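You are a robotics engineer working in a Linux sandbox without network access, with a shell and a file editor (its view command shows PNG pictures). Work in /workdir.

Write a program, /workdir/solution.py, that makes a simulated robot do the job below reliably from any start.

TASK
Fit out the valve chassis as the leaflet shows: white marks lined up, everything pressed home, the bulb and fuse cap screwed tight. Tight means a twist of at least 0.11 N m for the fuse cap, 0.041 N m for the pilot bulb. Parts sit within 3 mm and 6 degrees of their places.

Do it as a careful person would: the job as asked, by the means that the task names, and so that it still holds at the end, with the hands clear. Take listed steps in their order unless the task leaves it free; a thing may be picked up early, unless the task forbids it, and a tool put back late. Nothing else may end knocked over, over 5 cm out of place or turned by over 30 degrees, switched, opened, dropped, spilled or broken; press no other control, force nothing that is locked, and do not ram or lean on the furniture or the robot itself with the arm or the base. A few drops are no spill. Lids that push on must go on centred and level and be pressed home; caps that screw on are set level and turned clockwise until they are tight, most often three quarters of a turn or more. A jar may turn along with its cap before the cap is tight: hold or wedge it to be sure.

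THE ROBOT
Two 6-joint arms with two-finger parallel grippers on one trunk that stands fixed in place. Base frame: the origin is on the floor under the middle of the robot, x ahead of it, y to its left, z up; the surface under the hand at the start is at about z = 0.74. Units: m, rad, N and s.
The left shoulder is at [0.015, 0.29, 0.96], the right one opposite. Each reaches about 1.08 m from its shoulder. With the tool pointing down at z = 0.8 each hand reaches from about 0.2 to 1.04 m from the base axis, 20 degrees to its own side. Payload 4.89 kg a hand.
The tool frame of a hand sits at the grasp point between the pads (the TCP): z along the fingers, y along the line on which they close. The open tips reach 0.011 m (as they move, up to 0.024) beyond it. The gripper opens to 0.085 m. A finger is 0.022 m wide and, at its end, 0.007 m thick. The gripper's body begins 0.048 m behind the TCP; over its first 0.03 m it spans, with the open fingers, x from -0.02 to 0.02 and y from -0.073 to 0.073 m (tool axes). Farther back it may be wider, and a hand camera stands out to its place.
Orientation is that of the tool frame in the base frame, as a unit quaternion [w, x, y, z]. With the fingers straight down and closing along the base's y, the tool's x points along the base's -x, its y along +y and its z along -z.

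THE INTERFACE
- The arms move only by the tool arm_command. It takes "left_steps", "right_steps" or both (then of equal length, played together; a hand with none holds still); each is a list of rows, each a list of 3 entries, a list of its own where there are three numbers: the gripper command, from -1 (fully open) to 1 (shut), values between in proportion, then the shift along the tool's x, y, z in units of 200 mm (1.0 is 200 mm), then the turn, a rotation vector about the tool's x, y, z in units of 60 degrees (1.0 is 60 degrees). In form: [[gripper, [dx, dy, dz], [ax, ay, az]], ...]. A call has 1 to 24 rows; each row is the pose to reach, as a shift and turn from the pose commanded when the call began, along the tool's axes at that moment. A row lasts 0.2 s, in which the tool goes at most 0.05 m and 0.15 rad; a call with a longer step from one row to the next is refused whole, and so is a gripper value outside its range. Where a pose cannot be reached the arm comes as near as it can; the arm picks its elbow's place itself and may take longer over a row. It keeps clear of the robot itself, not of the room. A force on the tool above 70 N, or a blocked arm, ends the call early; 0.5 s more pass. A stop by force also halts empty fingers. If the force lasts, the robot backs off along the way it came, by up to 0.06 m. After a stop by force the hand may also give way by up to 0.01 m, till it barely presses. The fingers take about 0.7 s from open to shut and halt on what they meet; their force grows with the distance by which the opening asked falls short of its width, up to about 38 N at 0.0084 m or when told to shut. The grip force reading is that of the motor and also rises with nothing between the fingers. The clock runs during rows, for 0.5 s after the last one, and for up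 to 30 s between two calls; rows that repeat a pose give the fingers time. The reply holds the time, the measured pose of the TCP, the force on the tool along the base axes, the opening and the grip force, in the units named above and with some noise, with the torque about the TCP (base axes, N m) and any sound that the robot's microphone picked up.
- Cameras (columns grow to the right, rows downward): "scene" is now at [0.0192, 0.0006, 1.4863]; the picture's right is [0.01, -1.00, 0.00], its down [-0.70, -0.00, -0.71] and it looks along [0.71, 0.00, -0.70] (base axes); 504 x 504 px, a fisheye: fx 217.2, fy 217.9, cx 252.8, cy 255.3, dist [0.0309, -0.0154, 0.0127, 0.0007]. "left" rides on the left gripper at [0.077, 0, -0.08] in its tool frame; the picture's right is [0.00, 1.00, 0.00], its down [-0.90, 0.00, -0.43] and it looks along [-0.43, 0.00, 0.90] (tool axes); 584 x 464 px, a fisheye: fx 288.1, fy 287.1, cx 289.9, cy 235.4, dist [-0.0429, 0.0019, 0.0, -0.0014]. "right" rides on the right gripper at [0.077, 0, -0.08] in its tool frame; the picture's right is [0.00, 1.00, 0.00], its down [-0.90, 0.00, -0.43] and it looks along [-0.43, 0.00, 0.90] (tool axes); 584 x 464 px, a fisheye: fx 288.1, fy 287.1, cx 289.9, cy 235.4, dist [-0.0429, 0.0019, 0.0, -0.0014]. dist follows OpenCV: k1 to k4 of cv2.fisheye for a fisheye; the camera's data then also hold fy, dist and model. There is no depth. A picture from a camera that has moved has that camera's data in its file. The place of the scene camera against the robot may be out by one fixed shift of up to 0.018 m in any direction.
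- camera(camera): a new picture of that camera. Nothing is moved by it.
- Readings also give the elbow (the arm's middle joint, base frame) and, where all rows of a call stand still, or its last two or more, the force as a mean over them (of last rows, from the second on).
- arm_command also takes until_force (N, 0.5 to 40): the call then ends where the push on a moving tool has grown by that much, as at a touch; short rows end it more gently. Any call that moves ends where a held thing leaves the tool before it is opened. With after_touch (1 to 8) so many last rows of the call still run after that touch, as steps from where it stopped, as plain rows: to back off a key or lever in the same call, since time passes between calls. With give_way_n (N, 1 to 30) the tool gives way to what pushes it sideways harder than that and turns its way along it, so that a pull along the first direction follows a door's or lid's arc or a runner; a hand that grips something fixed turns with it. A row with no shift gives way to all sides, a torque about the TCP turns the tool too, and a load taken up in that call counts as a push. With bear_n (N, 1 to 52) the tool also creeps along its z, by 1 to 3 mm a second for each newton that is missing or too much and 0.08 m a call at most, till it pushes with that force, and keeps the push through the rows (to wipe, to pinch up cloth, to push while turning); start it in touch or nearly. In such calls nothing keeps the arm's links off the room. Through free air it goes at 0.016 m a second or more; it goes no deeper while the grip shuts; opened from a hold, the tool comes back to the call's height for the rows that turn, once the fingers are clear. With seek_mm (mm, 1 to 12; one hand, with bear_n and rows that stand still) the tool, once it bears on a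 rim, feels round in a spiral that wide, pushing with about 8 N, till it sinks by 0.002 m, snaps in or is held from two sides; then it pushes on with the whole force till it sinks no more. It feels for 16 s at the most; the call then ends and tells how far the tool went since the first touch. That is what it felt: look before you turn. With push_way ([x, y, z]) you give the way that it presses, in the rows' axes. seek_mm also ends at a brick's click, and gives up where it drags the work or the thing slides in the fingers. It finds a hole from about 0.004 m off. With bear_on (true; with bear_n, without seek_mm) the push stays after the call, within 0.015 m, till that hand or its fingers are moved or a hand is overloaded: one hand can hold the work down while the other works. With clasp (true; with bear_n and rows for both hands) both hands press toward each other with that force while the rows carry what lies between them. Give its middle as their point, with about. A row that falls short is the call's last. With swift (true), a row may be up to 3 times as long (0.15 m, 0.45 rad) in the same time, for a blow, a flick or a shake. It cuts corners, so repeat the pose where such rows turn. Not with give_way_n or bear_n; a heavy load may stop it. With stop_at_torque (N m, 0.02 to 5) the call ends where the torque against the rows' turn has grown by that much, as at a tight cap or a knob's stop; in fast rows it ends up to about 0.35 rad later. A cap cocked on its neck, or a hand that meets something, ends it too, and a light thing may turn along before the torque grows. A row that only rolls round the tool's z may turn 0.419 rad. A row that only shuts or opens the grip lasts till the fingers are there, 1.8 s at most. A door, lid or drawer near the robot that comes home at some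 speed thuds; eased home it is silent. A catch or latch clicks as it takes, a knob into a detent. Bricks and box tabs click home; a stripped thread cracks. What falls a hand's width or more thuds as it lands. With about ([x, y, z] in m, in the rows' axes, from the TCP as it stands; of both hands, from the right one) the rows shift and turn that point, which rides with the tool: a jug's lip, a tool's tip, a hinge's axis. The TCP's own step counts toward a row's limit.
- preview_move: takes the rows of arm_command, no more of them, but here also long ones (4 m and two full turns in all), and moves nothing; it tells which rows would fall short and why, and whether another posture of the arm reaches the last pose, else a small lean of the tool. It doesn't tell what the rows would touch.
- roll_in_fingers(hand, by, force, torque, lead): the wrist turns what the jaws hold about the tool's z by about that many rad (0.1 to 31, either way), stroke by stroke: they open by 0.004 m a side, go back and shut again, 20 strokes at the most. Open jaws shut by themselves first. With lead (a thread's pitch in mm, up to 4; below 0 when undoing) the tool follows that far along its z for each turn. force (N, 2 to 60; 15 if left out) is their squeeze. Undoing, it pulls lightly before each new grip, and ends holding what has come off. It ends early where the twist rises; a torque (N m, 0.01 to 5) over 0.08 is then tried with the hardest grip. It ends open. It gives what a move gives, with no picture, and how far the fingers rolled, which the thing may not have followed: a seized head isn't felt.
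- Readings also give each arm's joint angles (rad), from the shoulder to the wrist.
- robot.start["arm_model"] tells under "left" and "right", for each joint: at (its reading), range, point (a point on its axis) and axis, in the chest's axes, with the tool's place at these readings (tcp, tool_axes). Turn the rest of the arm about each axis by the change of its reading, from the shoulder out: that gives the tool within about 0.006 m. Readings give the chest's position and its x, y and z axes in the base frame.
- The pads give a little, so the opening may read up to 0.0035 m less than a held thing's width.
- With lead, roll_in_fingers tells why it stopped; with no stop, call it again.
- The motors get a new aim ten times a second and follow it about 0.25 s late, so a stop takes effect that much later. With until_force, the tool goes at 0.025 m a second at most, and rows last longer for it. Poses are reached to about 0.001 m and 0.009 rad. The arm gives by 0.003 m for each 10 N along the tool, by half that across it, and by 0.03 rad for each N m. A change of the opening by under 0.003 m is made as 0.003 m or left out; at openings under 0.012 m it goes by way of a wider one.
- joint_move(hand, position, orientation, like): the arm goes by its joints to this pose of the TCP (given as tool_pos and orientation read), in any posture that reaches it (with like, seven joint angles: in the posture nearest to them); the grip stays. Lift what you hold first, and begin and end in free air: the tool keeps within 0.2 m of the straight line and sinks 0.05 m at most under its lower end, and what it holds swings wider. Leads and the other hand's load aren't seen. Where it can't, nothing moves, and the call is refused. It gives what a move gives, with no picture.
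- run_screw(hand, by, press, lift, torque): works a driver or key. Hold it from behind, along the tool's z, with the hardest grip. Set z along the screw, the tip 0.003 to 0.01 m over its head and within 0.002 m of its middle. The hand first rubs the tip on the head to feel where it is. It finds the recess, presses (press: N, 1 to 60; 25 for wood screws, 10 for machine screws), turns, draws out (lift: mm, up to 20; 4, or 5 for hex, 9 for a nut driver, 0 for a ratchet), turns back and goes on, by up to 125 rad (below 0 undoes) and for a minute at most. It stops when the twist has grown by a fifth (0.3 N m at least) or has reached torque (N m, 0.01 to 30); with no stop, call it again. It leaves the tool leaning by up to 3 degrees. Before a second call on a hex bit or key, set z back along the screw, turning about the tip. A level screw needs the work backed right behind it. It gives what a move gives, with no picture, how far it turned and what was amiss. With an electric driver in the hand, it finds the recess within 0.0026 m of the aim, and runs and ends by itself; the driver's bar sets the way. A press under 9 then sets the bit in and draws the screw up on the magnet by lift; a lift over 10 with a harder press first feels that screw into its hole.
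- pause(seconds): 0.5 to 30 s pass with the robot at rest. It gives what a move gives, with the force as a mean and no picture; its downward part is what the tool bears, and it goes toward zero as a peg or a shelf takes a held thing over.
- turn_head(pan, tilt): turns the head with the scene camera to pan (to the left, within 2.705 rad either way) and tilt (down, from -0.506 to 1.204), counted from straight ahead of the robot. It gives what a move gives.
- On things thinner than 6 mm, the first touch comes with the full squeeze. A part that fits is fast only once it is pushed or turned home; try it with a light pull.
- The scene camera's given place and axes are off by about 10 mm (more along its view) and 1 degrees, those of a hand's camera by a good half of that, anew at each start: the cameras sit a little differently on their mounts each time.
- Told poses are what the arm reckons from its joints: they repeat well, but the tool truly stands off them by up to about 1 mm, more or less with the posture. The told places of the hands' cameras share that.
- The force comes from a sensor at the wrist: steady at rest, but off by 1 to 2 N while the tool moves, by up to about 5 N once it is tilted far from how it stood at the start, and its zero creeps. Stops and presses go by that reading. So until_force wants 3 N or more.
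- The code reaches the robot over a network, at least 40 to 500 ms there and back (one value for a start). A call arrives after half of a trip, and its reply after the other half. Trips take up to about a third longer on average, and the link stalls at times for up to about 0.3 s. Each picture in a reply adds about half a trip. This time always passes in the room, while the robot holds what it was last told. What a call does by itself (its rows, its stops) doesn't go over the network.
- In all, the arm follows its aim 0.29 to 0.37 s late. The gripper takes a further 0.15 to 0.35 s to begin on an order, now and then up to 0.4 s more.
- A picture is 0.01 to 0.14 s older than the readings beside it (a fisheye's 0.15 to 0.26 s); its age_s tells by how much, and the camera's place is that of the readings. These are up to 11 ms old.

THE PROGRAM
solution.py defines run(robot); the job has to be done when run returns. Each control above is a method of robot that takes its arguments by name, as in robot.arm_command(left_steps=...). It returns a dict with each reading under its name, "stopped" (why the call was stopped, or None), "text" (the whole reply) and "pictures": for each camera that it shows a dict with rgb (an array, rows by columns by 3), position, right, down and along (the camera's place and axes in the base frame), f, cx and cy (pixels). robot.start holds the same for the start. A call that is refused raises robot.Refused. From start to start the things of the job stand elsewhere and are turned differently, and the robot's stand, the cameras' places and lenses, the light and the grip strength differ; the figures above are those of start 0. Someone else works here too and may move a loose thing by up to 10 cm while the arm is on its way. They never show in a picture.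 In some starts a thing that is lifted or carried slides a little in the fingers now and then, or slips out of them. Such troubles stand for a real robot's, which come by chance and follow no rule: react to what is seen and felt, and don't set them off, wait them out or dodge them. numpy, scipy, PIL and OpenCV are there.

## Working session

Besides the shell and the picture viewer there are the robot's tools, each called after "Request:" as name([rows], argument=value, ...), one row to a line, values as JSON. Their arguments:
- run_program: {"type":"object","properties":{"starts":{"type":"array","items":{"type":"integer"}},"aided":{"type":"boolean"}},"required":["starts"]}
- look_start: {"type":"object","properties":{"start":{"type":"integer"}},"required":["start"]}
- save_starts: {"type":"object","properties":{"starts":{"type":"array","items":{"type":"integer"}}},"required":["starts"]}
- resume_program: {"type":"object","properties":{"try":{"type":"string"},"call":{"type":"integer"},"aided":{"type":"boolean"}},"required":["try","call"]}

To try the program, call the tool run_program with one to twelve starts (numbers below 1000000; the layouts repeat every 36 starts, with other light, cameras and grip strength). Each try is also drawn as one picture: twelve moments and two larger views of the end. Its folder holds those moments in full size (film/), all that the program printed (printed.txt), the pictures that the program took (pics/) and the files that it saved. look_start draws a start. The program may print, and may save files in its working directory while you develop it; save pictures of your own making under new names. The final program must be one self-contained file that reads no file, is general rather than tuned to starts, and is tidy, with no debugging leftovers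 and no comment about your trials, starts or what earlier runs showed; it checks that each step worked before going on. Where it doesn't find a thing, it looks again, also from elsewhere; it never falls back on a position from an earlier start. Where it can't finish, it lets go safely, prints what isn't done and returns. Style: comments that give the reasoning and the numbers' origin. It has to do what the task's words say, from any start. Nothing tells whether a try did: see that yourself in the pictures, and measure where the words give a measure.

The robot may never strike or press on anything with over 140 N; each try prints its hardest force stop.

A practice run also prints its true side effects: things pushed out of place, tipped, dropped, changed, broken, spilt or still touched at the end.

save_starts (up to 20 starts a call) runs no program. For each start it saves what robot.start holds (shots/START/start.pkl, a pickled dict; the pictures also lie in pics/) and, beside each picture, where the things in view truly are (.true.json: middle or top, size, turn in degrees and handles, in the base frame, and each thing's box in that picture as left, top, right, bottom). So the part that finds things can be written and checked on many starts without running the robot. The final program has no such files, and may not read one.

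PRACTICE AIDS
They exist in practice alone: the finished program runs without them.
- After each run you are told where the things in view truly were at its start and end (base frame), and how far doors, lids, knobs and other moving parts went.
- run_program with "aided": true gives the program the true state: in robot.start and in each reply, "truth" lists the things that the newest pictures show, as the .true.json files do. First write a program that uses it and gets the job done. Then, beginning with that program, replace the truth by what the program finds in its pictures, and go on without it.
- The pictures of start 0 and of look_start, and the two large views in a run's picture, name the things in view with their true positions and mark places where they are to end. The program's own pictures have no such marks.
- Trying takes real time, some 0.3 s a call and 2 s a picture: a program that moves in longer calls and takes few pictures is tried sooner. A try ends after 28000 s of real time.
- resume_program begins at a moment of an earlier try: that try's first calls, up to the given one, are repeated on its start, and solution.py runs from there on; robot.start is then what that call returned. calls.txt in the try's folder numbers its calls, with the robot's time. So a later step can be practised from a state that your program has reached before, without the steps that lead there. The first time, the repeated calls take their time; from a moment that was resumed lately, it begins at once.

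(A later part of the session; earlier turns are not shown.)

View /workdir/tmp/a.png

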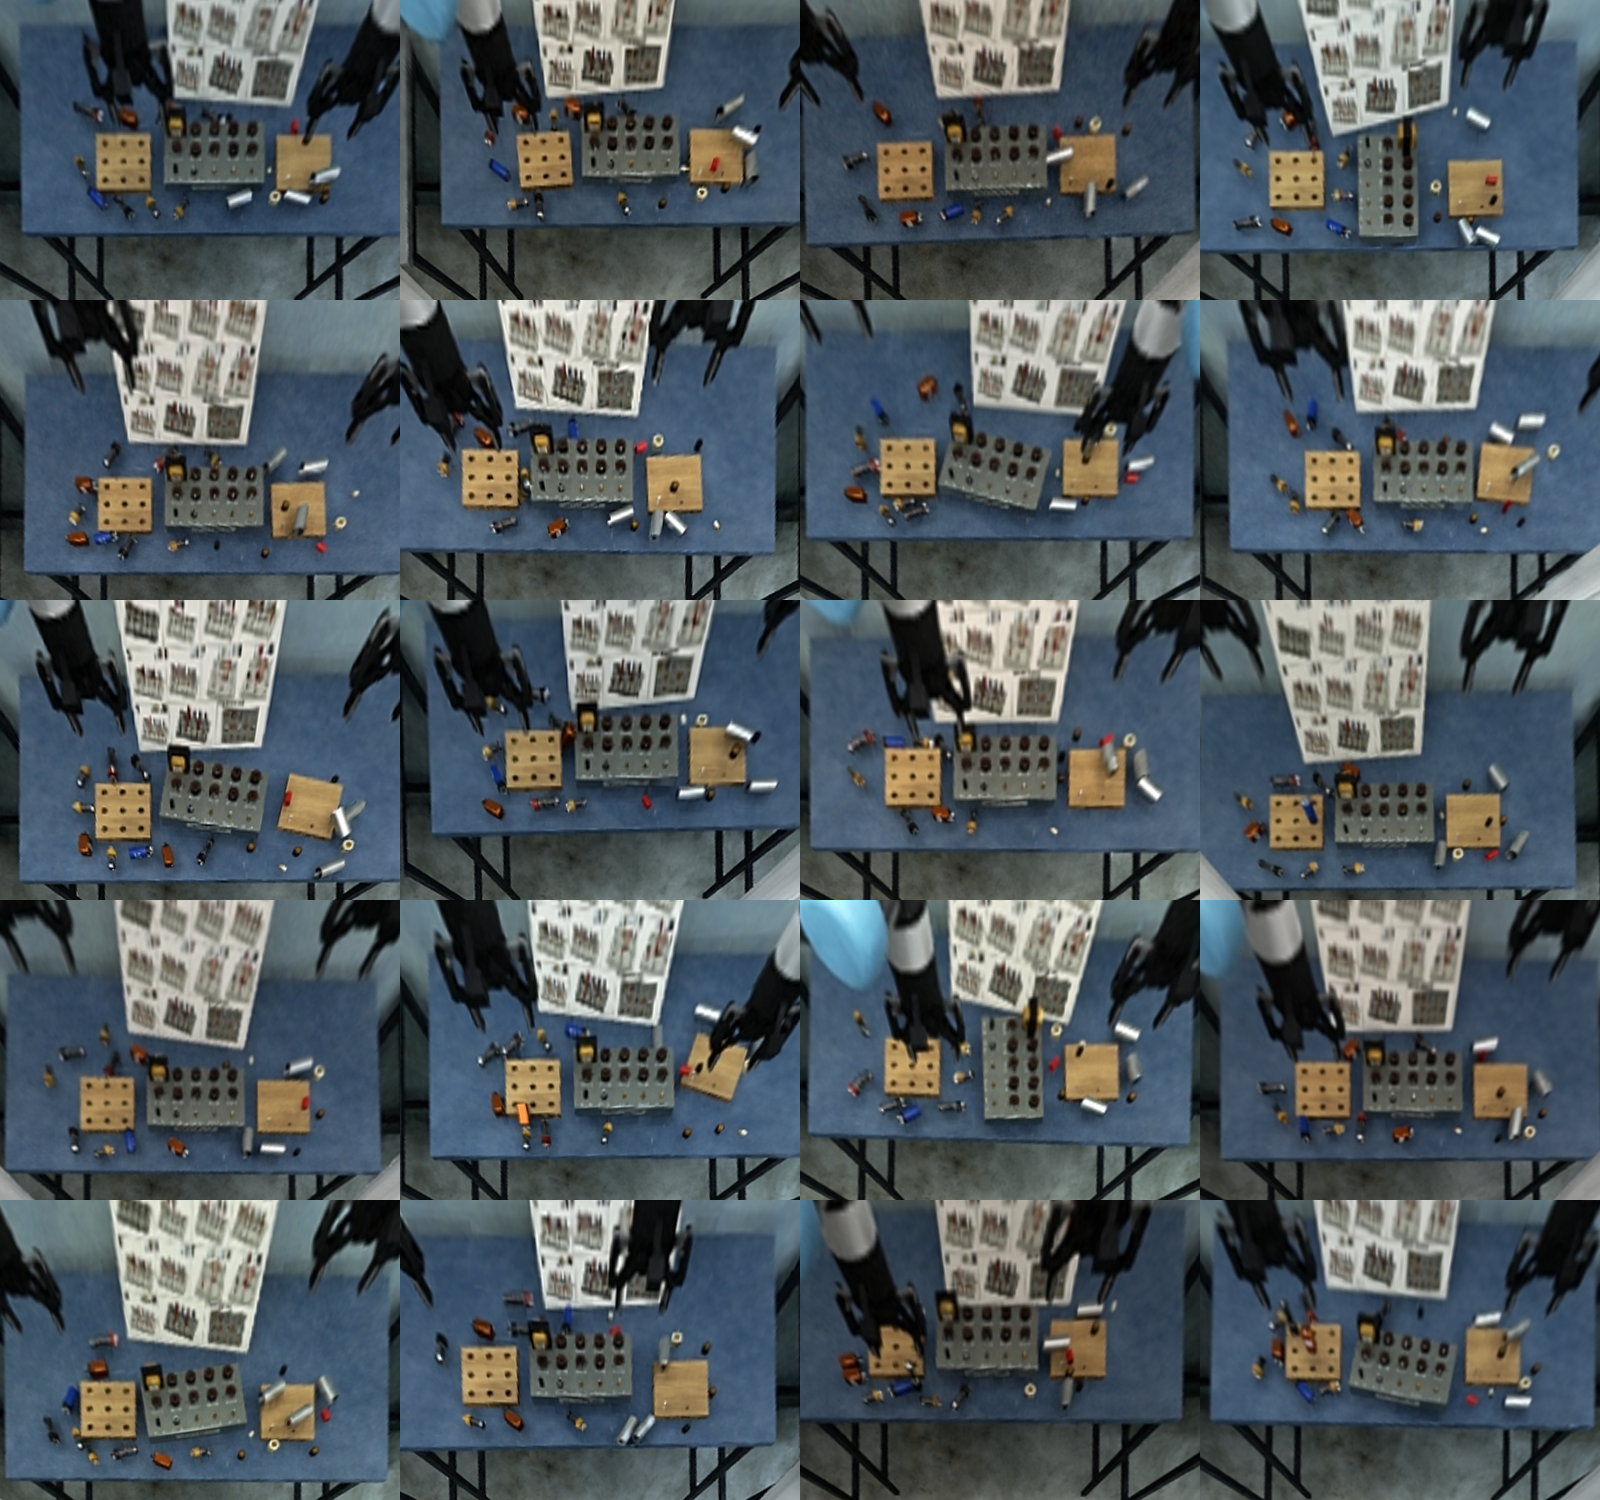

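```bash
cd /workdir; cat > solution.py <<'EOF'
import numpy as np, os, sys, time
from scipy.spatial.transform import Rotation as Rot
def R2q(R):
    x,y,z,w=Rot.from_matrix(R).as_quat(); return [float(w),float(x),float(y),float(z)]
D=np.diag([-1.,1,-1])
def run(robot):
    print(os.getcwd(), os.path.exists('/workdir/lib.py'), sys.version, os.cpu_count())
    try:
        import torch; print('torch')
    except Exception as e: print(e)
    print([m for m in dir(robot) if not m.startswith('_')])
    def look(hand,cam,tilt,yaw=0):
        R=Rot.from_euler('z',yaw,degrees=True).as_matrix()@Rot.from_euler('y',-tilt,degrees=True).as_matrix()@D
        p=np.array(cam)-R@np.array([0.077,0,-0.08])
        try:
            r=robot.joint_move(hand=hand,position=[float(v) for v in p],orientation=R2q(R))
        except robot.Refused as e:
            print('refused',e); return
        print(r['text'])
        robot.pause(seconds=0.5)
        r=robot.camera(camera=hand)
        print(r['text'])
    robot.joint_move(hand='left',position=[0.5,0.4,1.06],orientation=R2q(D))
    look('right',[0.78,-0.135,0.98],45)
    for z,x in ((1.0,0.92),(0.92,0.89),(0.86,0.87)):
        for y in (-0.27,-0.18,-0.09,0.0):
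            look('right',[x,y,z],45 if z>0.9 else 35)
    look('right',[0.76,-0.07,1.02],-25)
    look('right',[0.78,-0.15,0.94],-25)
    look('right',[0.78,0.0,0.96],-25)
    look('right',[0.72,-0.33,0.94],-25)
    look('right',[0.9,-0.25,0.94],-25)
    look('right',[0.6,-0.3,1.1],0)
    look('left',[0.62,0.1,0.92],-25)
    look('left',[0.63,0.28,0.92],-25)
    look('left',[0.9,0.3,0.92],-25)
EOF
python3 -c "import torch" ; python3 -c "import sklearn"; python3 -c "import numba"; python3 -c "import mujoco"; pip list 2>/dev/null; which gcc g++ cc clang
```

```text
Traceback (most recent call last):
  File "<string>", line 1, in <module>
    import torch
ModuleNotFoundError: No module named 'torch'
Traceback (most recent call last):
  File "<string>", line 1, in <module>
    import sklearn
ModuleNotFoundError: No module named 'sklearn'
Traceback (most recent call last):
  File "<string>", line 1, in <module>
    import numba
ModuleNotFoundError: No module named 'numba'
which: no gcc in (/usr/local/sbin:/usr/local/bin:/usr/sbin:/usr/bin:/sbin:/bin)
which: no g++ in (/usr/local/sbin:/usr/local/bin:/usr/sbin:/usr/bin:/sbin:/bin)
which: no cc in (/usr/local/sbin:/usr/local/bin:/usr/sbin:/usr/bin:/sbin:/bin)
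which: no clang in (/usr/local/sbin:/usr/local/bin:/usr/sbin:/usr/bin:/sbin:/bin)
```

Request:
run_program(starts=[0])

```text
start 0: the program ran to its end; ended at 62 s after 57 calls; force stops 0; side effects: none; picture: runs/003_start0/film.png
truly, at the start (base frame, m): valve chassis middle [0.783, -0.07, 0.787], turned -90.0 degrees; long fuse middle [0.707, -0.318, 0.76], turned -90.0 degrees; rectifier valve middle [0.944, 0.36, 0.758], turned 177.0 degrees; smoothing capacitor middle [0.656, 0.335, 0.755], turned 133.0 degrees; output valve middle [0.624, 0.24, 0.755], turned 124.0 degrees; output valve middle [0.926, -0.069, 0.755], turned 142.0 degrees; small valve middle [0.761, 0.385, 0.754], turned -72.0 degrees; small valve middle [0.623, 0.14, 0.754], turned -70.0 degrees; small valve middle [0.617, 0.042, 0.754], turned 48.0 degrees; coil module middle [0.925, 0.229, 0.756], turned 70.0 degrees; coil module middle [0.932, 0.096, 0.756], turned 123.0 degrees; screening can middle [0.644, -0.154, 0.759], turned -68.0 degrees; screening can middle [0.65, -0.355, 0.759], turned 72.0 degrees; screening can middle [0.709, -0.439, 0.775], turned -14.0 degrees; pilot bulb middle [0.756, -0.265, 0.746], turned -2.0 degrees; fuse cap middle [0.926, -0.123, 0.75], turned -156.0 degrees
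truly, at the end (base frame, m): valve chassis middle [0.783, -0.07, 0.787], turned -90.0 degrees; rectifier valve middle [0.944, 0.36, 0.758], turned 177.0 degrees; smoothing capacitor middle [0.656, 0.335, 0.755], turned 133.0 degrees; output valve middle [0.624, 0.24, 0.755], turned 124.0 degrees; output valve middle [0.926, -0.069, 0.755], turned 142.0 degrees; small valve middle [0.761, 0.385, 0.754], turned -72.0 degrees; small valve middle [0.623, 0.14, 0.754], turned -70.0 degrees; small valve middle [0.617, 0.042, 0.754], turned 48.0 degrees; coil module middle [0.925, 0.229, 0.756], turned 70.0 degrees; coil module middle [0.932, 0.096, 0.756], turned 123.0 degrees; screening can middle [0.644, -0.154, 0.759], turned -68.0 degrees; screening can middle [0.65, -0.355, 0.759], turned 72.0 degrees; screening can middle [0.709, -0.439, 0.775], turned -14.0 degrees; pilot bulb middle [0.756, -0.265, 0.746], turned -2.0 degrees; bulb hood middle [0.896, -0.35, 0.75], turned 179.0 degrees; small knob middle [0.842, -0.386, 0.765], turned 154.0 degrees
, -0.0002, 0.0], [0.0002, 1.0, 0.0], [0.0, 0.0, 1.0]]
head pan, tilt: [0.005, 0.778]
taken
refused it found no way there; nothing moved
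time: 52.2
left_tool_pos: [0.5001, 0.3996, 1.0599]
left_orientation: [0.0, 0.0, 1.0, 0.0]
left_wrist_force: [-0.4, 0.2, 0.1]
left_wrist_torque: [-0.01, -0.05, 0.0]
left_width: 0.0853
left_grip_force: 0.0
left_joint angles: [-0.264, -0.152, 0.0, 1.923, 1.772, 1.571, -0.264]
left_elbow: [0.0001, 0.397, 1.38]
right_tool_pos: [0.6771, -0.2999, 1.0203]
right_orientation: [-0.001, 0.001, 1.0, -0.001]
right_wrist_force: [-0.6, -0.3, -1.2]
right_wrist_torque: [0.08, -0.08, -0.01]
right_width: 0.0853
right_grip_force: 0.1
right_joint angles: [-0.023, 0.326, 0.0, 1.503, 1.827, 1.573, -0.021]
right_elbow: [0.1959, -0.416, 1.3629]
chest position: [0.0001, -0.0001, 0.9602]
chest axes: [[1.0, -0.0002, 0.0], [0.0002, 1.0, 0.0], [0.0, 0.0, 1.0]]
head pan, tilt: [0.005, 0.778]
taken
time: 56.9
left_tool_pos: [0.6558, 0.1007, 0.8147]
left_orientation: [-0.216, -0.001, 0.976, 0.0]
left_wrist_force: [0.6, 0.6, 0.8]
left_wrist_torque: [-0.07, 0.0, 0.04]
left_width: 0.0853
left_grip_force: 0.0
left_joint angles: [0.253, 0.826, 0.0, 1.201, 1.604, 1.464, 0.232]
left_elbow: [0.3609, 0.3351, 1.2479]
right_tool_pos: [0.6773, -0.2999, 1.0201]
right_orientation: [-0.002, 0.001, 1.0, -0.001]
right_wrist_force: [-0.6, -0.2, -0.1]
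right_wrist_torque: [0.05, -0.08, 0.0]
right_width: 0.0853
right_grip_force: 0.1
right_joint angles: [-0.023, 0.326, 0.0, 1.501, 1.824, 1.573, -0.021]
right_elbow: [0.1969, -0.416, 1.3621]
chest position: [0.0002, -0.0001, 0.9602]
chest axes: [[1.0, 0.0, 0.0], [0.0, 1.0, 0.0], [0.0, 0.0, 1.0]]
head pan, tilt: [0.005, 0.778]
taken
time: 60.7
left_tool_pos: [0.6659, 0.2801, 0.8156]
left_orientation: [-0.216, -0.001, 0.976, 0.0]
left_wrist_force: [0.6, 0.1, 0.4]
left_wrist_torque: [-0.01, 0.04, 0.0]
left_width: 0.0853
left_grip_force: 0.0
left_joint angles: [0.009, 0.726, 0.0, 1.384, 1.674, 1.567, 0.009]
left_elbow: [0.3418, 0.411, 1.278]
right_tool_pos: [0.6772, -0.3002, 1.02]
right_orientation: [-0.002, 0.001, 1.0, -0.001]
right_wrist_force: [-0.4, -0.7, 0.2]
right_wrist_torque: [0.13, -0.07, 0.01]
right_width: 0.0853
right_grip_force: 0.1
right_joint angles: [-0.023, 0.326, 0.0, 1.503, 1.824, 1.573, -0.021]
right_elbow: [0.197, -0.416, 1.363]
chest position: [0.0002, -0.0001, 0.9602]
chest axes: [[1.0, 0.0, 0.0], [0.0, 1.0, 0.0], [0.0, 0.0, 1.0]]
head pan, tilt: [0.005, 0.778]
taken
refused it found no way there; nothing moved
```

```bash
cd /workdir; ls runs/003_start0 runs/003_start0/pics; head -12 runs/003_start0/printed.txt; grep -n refused runs/003_start0/printed.txt; cat runs/003_start0/calls.txt | cut -c1-200
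```

```text
runs/003_start0:
calls.txt
film
film.png
pics
printed.txt
solution.py

runs/003_start0/pics:
000_left.json
000_left.png
000_right.json
000_right.png
000_scene.json
000_scene.png
005_right.json
005_right.png
008_right.json
008_right.png
012_right.json
012_right.png
015_right.json
015_right.png
020_right.json
020_right.png
023_right.json
023_right.png
027_right.json
027_right.png
030_right.json
030_right.png
034_right.json
034_right.png
037_right.json
037_right.png
041_right.json
041_right.png
045_right.json
045_right.png
050_right.json
050_right.png
054_right.json
054_right.png
059_right.json
059_right.png
063_left.json
063_left.png
066_left.json
066_left.png
/workdir/runs/003_start0 True 3.13.15 (main, Aug  5 2026, 12:25:43) [GCC 15.3.0] 2
No module named 'torch'
['Refused', 'start']
time: 5.0
left_tool_pos: [0.5003, 0.4002, 1.0604]
left_orientation: [0.0, 0.0, 1.0, 0.0]
left_wrist_force: [-0.4, -0.1, 0.4]
left_wrist_torque: [0.01, -0.05, 0.0]
left_width: 0.0853
left_grip_force: 0.1
left_joint angles: [-0.264, -0.152, 0.0, 1.922, 1.77, 1.571, -0.264]
left_elbow: [-0.0001, 0.3962, 1.38]
88:refused it found no way there; nothing moved
257:refused it found no way there; nothing moved
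279:refused it found no way there; nothing moved
301:refused it found no way there; nothing moved
365:refused it found no way there; nothing moved
1 1.7 s joint_move
2 5.0 s joint_move
3 6.2 s pause
4 6.4 s camera
5 9.0 s joint_move
6 10.2 s pause
7 10.4 s camera
8 11.7 s joint_move
9 12.9 s pause
10 13.1 s camera
11 14.8 s joint_move
12 15.9 s pause
13 16.1 s camera
14 18.3 s joint_move
15 19.5 s pause
16 19.7 s camera
17 21.2 s joint_move
18 22.4 s pause
19 22.6 s camera
20 24.1 s joint_move
21 25.3 s pause
22 25.5 s camera
23 27.2 s joint_move
24 28.4 s pause
25 28.6 s camera
26 30.5 s joint_move
27 31.8 s pause
28 32.0 s camera
29 33.4 s joint_move
30 34.5 s pause
31 34.8 s camera
32 36.1 s joint_move
33 37.4 s pause
34 37.6 s camera
35 40.0 s joint_move
36 41.2 s pause
37 41.4 s camera
38 45.2 s joint_move
39 46.4 s pause
40 46.5 s camera
41 48.8 s joint_move
42 50.0 s pause
43 50.2 s camera
44 52.2 s joint_move
45 53.4 s pause
46 53.6 s camera
47 56.9 s joint_move
48 58.1 s pause
49 58.3 s camera
50 60.7 s joint_move
51 61.9 s pause
52 62.0 s camera
```

View /workdir/runs/003_start0/film.png

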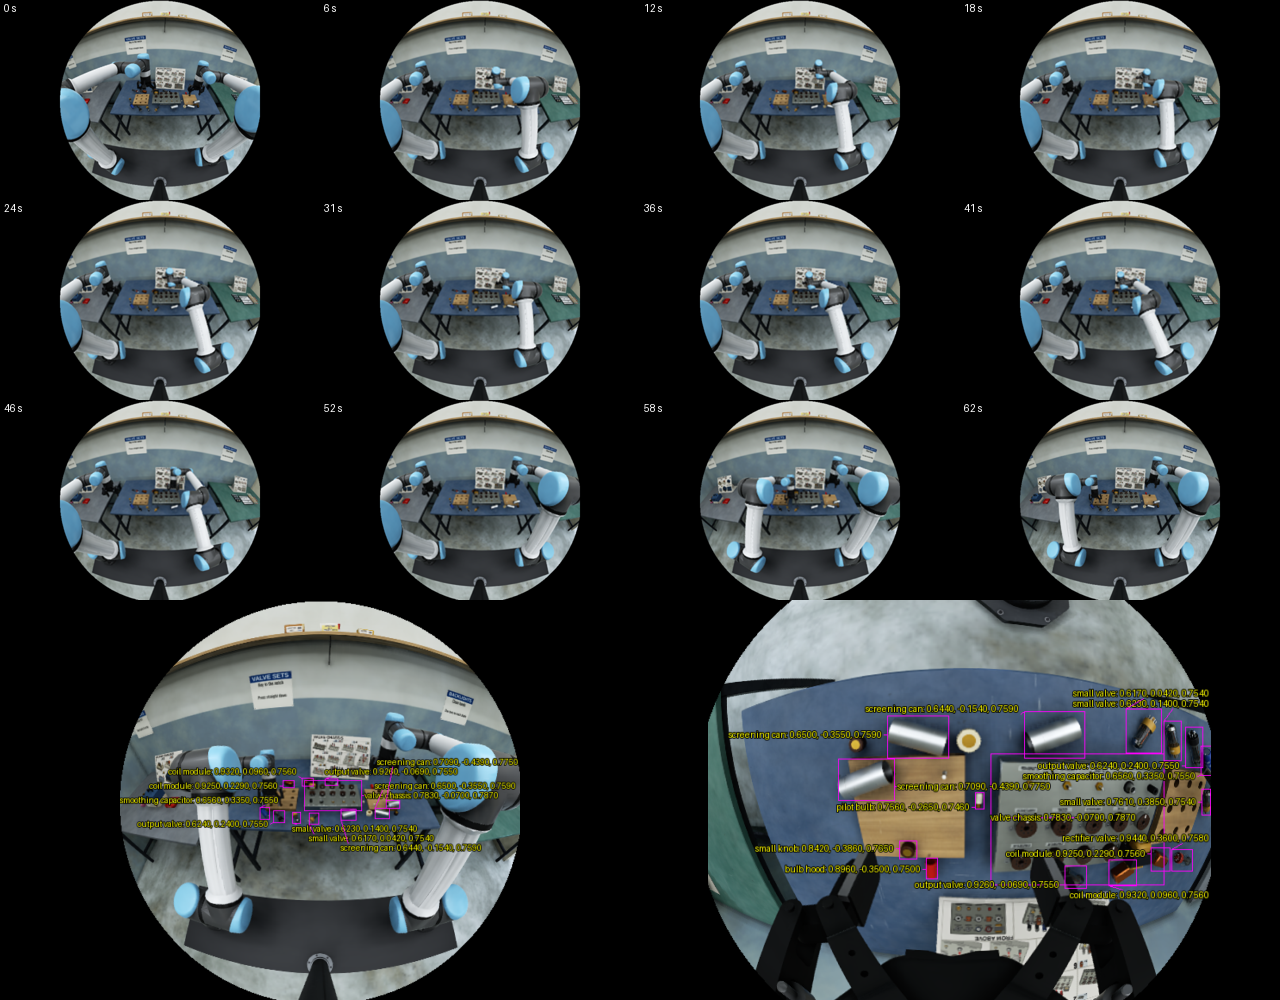

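```bash
cd /workdir; python3 -c "
from lib import *
import glob
fs=sorted(glob.glob('runs/003_start0/pics/*_right.png'))[1:]
ims=[cv2.imread(f)[::-1,::-1] for f in fs]
cv2.imwrite('tmp/a.png',np.vstack([np.hstack(ims[i:i+3]) for i in range(0,9,3)]))
cv2.imwrite('tmp/b.png',np.vstack([np.hstack(ims[i:i+3]) for i in range(9,15,3)]))
"
```

```text
(no output)
```

View /workdir/tmp/a.png

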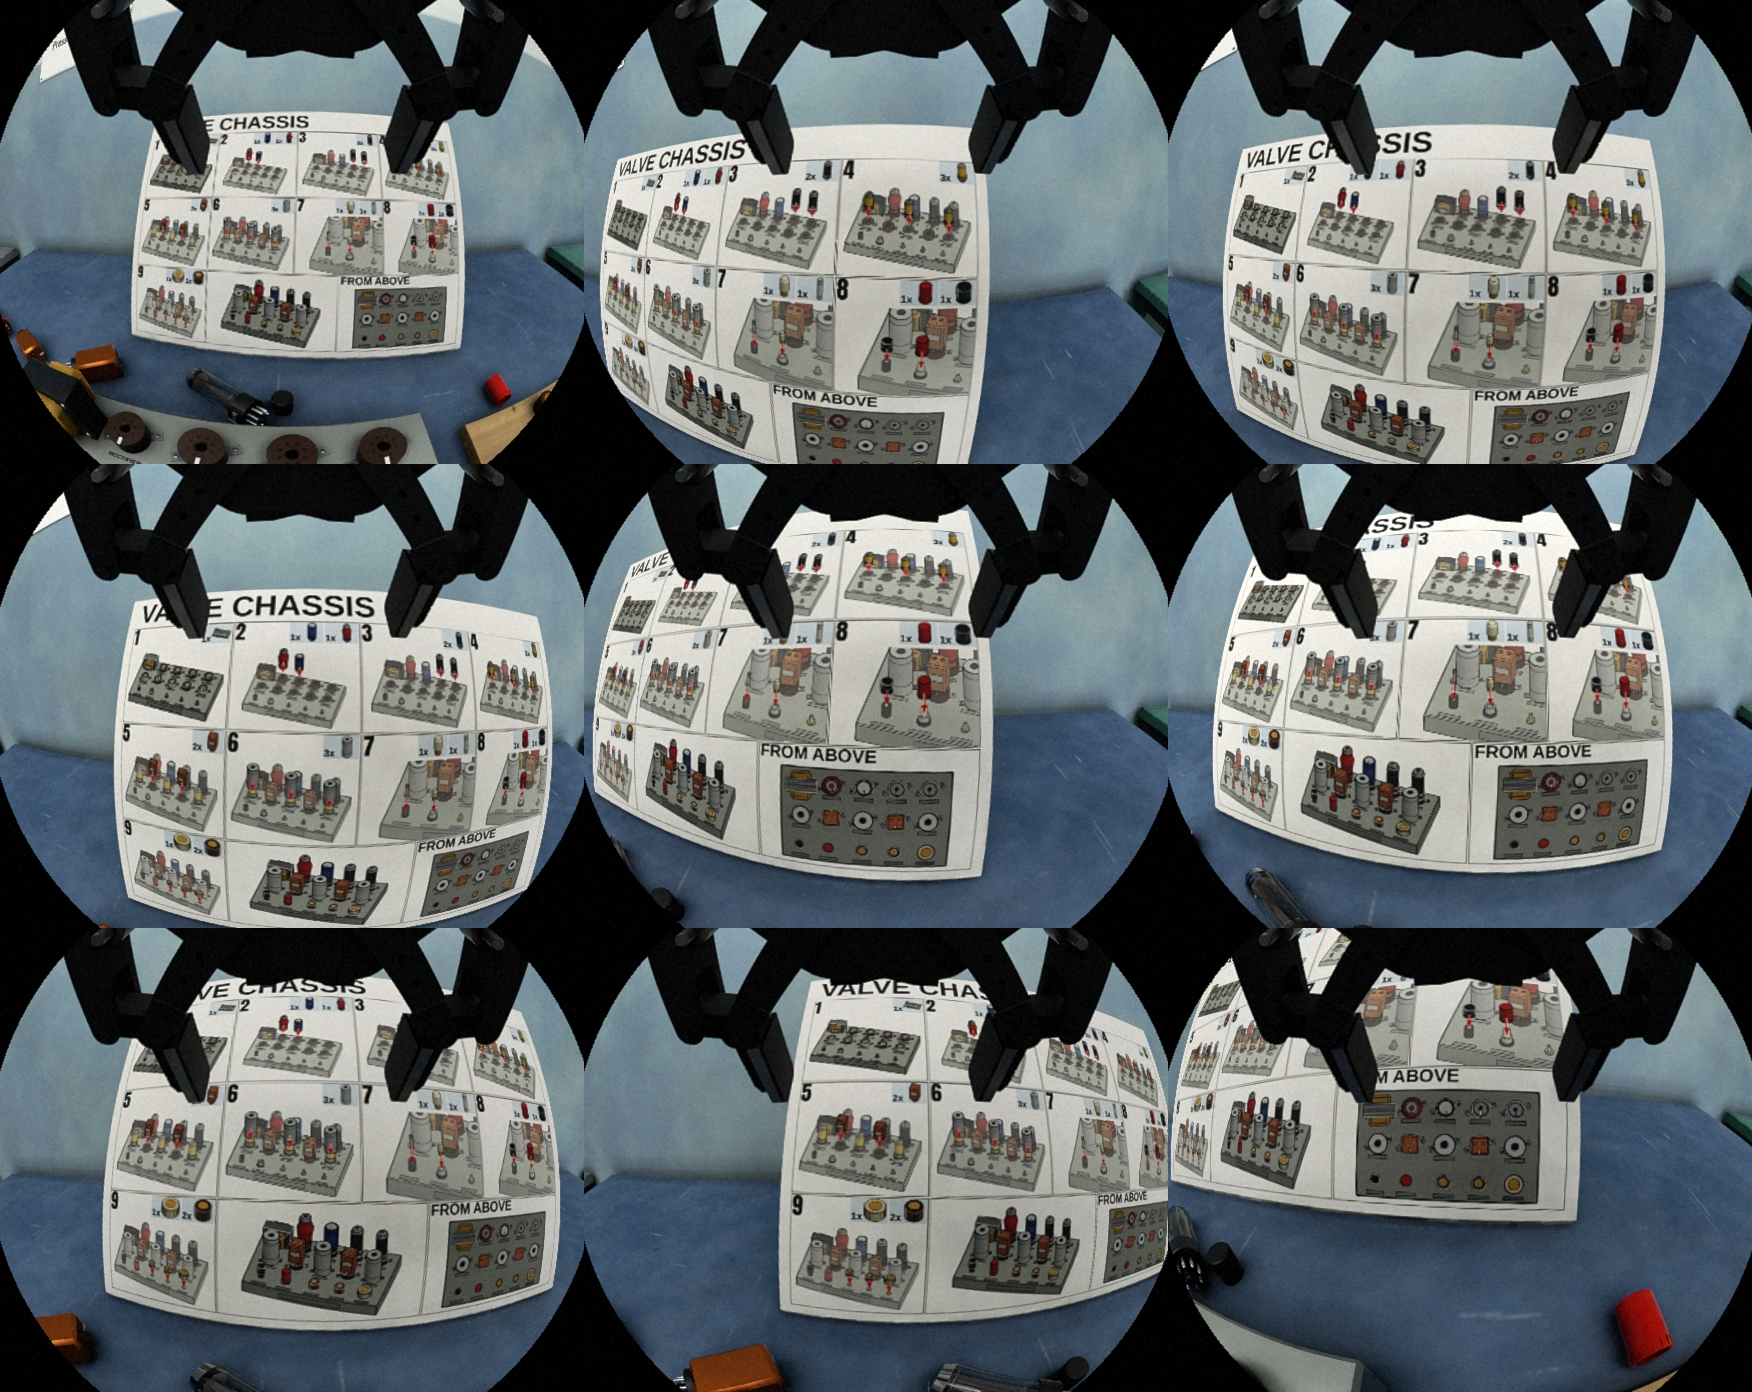

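View /workdir/tmp/b.png

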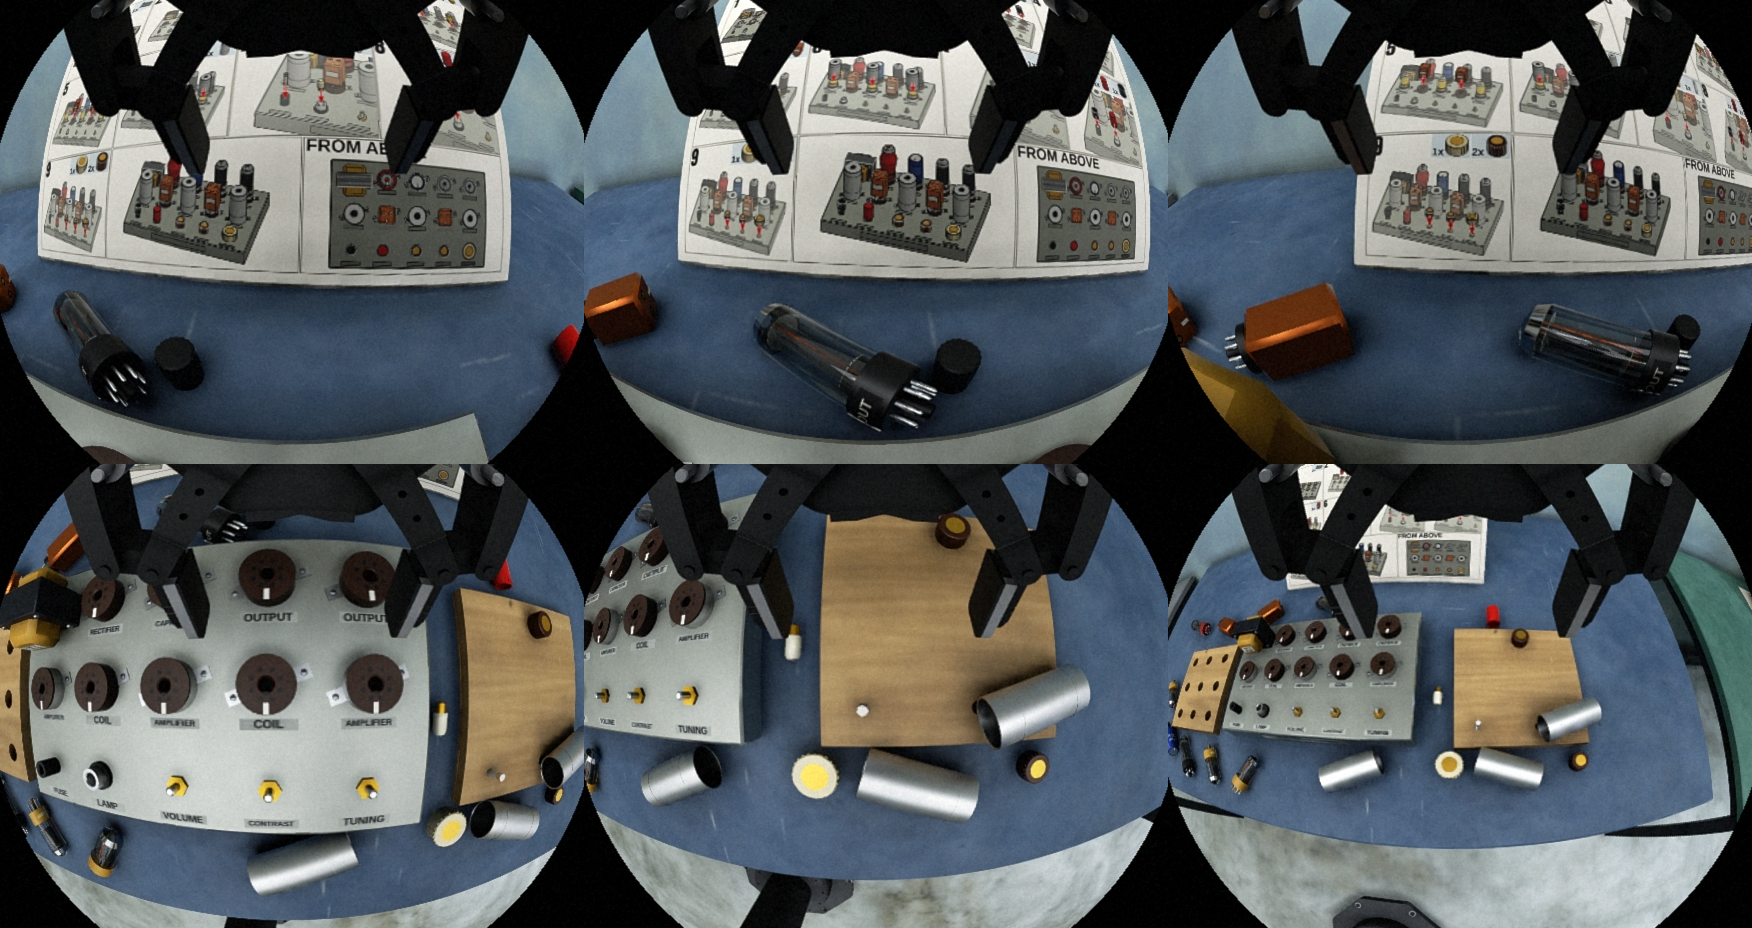

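```bash
cd /workdir; python3 -c "
from lib import *
import glob
fs=sorted(glob.glob('runs/003_start0/pics/*_right.png'))[1:]
ims=[cv2.imread(f)[::-1,::-1] for f in fs]
z=lambda im,x,y,w,h,s: cv2.resize(im[y:y+h,x:x+w],None,fx=s,fy=s,interpolation=cv2.INTER_CUBIC)
a=np.hstack([z(ims[4],130,150,270,130,3),z(ims[4],170,280,270,130,3)])
b=np.hstack([z(ims[10],200,135,270,130,3),z(ims[11],170,130,270,130,3)])
c=np.hstack([z(ims[7],200,150,270,130,3),z(ims[1],130,150,270,130,3)])
cv2.imwrite('tmp/a.png',np.vstack([a,b,c]))
fs=sorted(glob.glob('runs/003_start0/pics/*_left.png'))[1:]
l=[cv2.imread(f)[::-1,::-1] for f in fs]
a=np.hstack([z(l[0],90,100,400,260,2),z(l[1],90,100,400,260,2)])
b=np.hstack([z(ims[10],90,204,400,260,2),z(ims[12],0,120,400,260,2)])
cv2.imwrite('tmp/b.png',np.vstack([a,b]))
"
```

```text
(no output)
```

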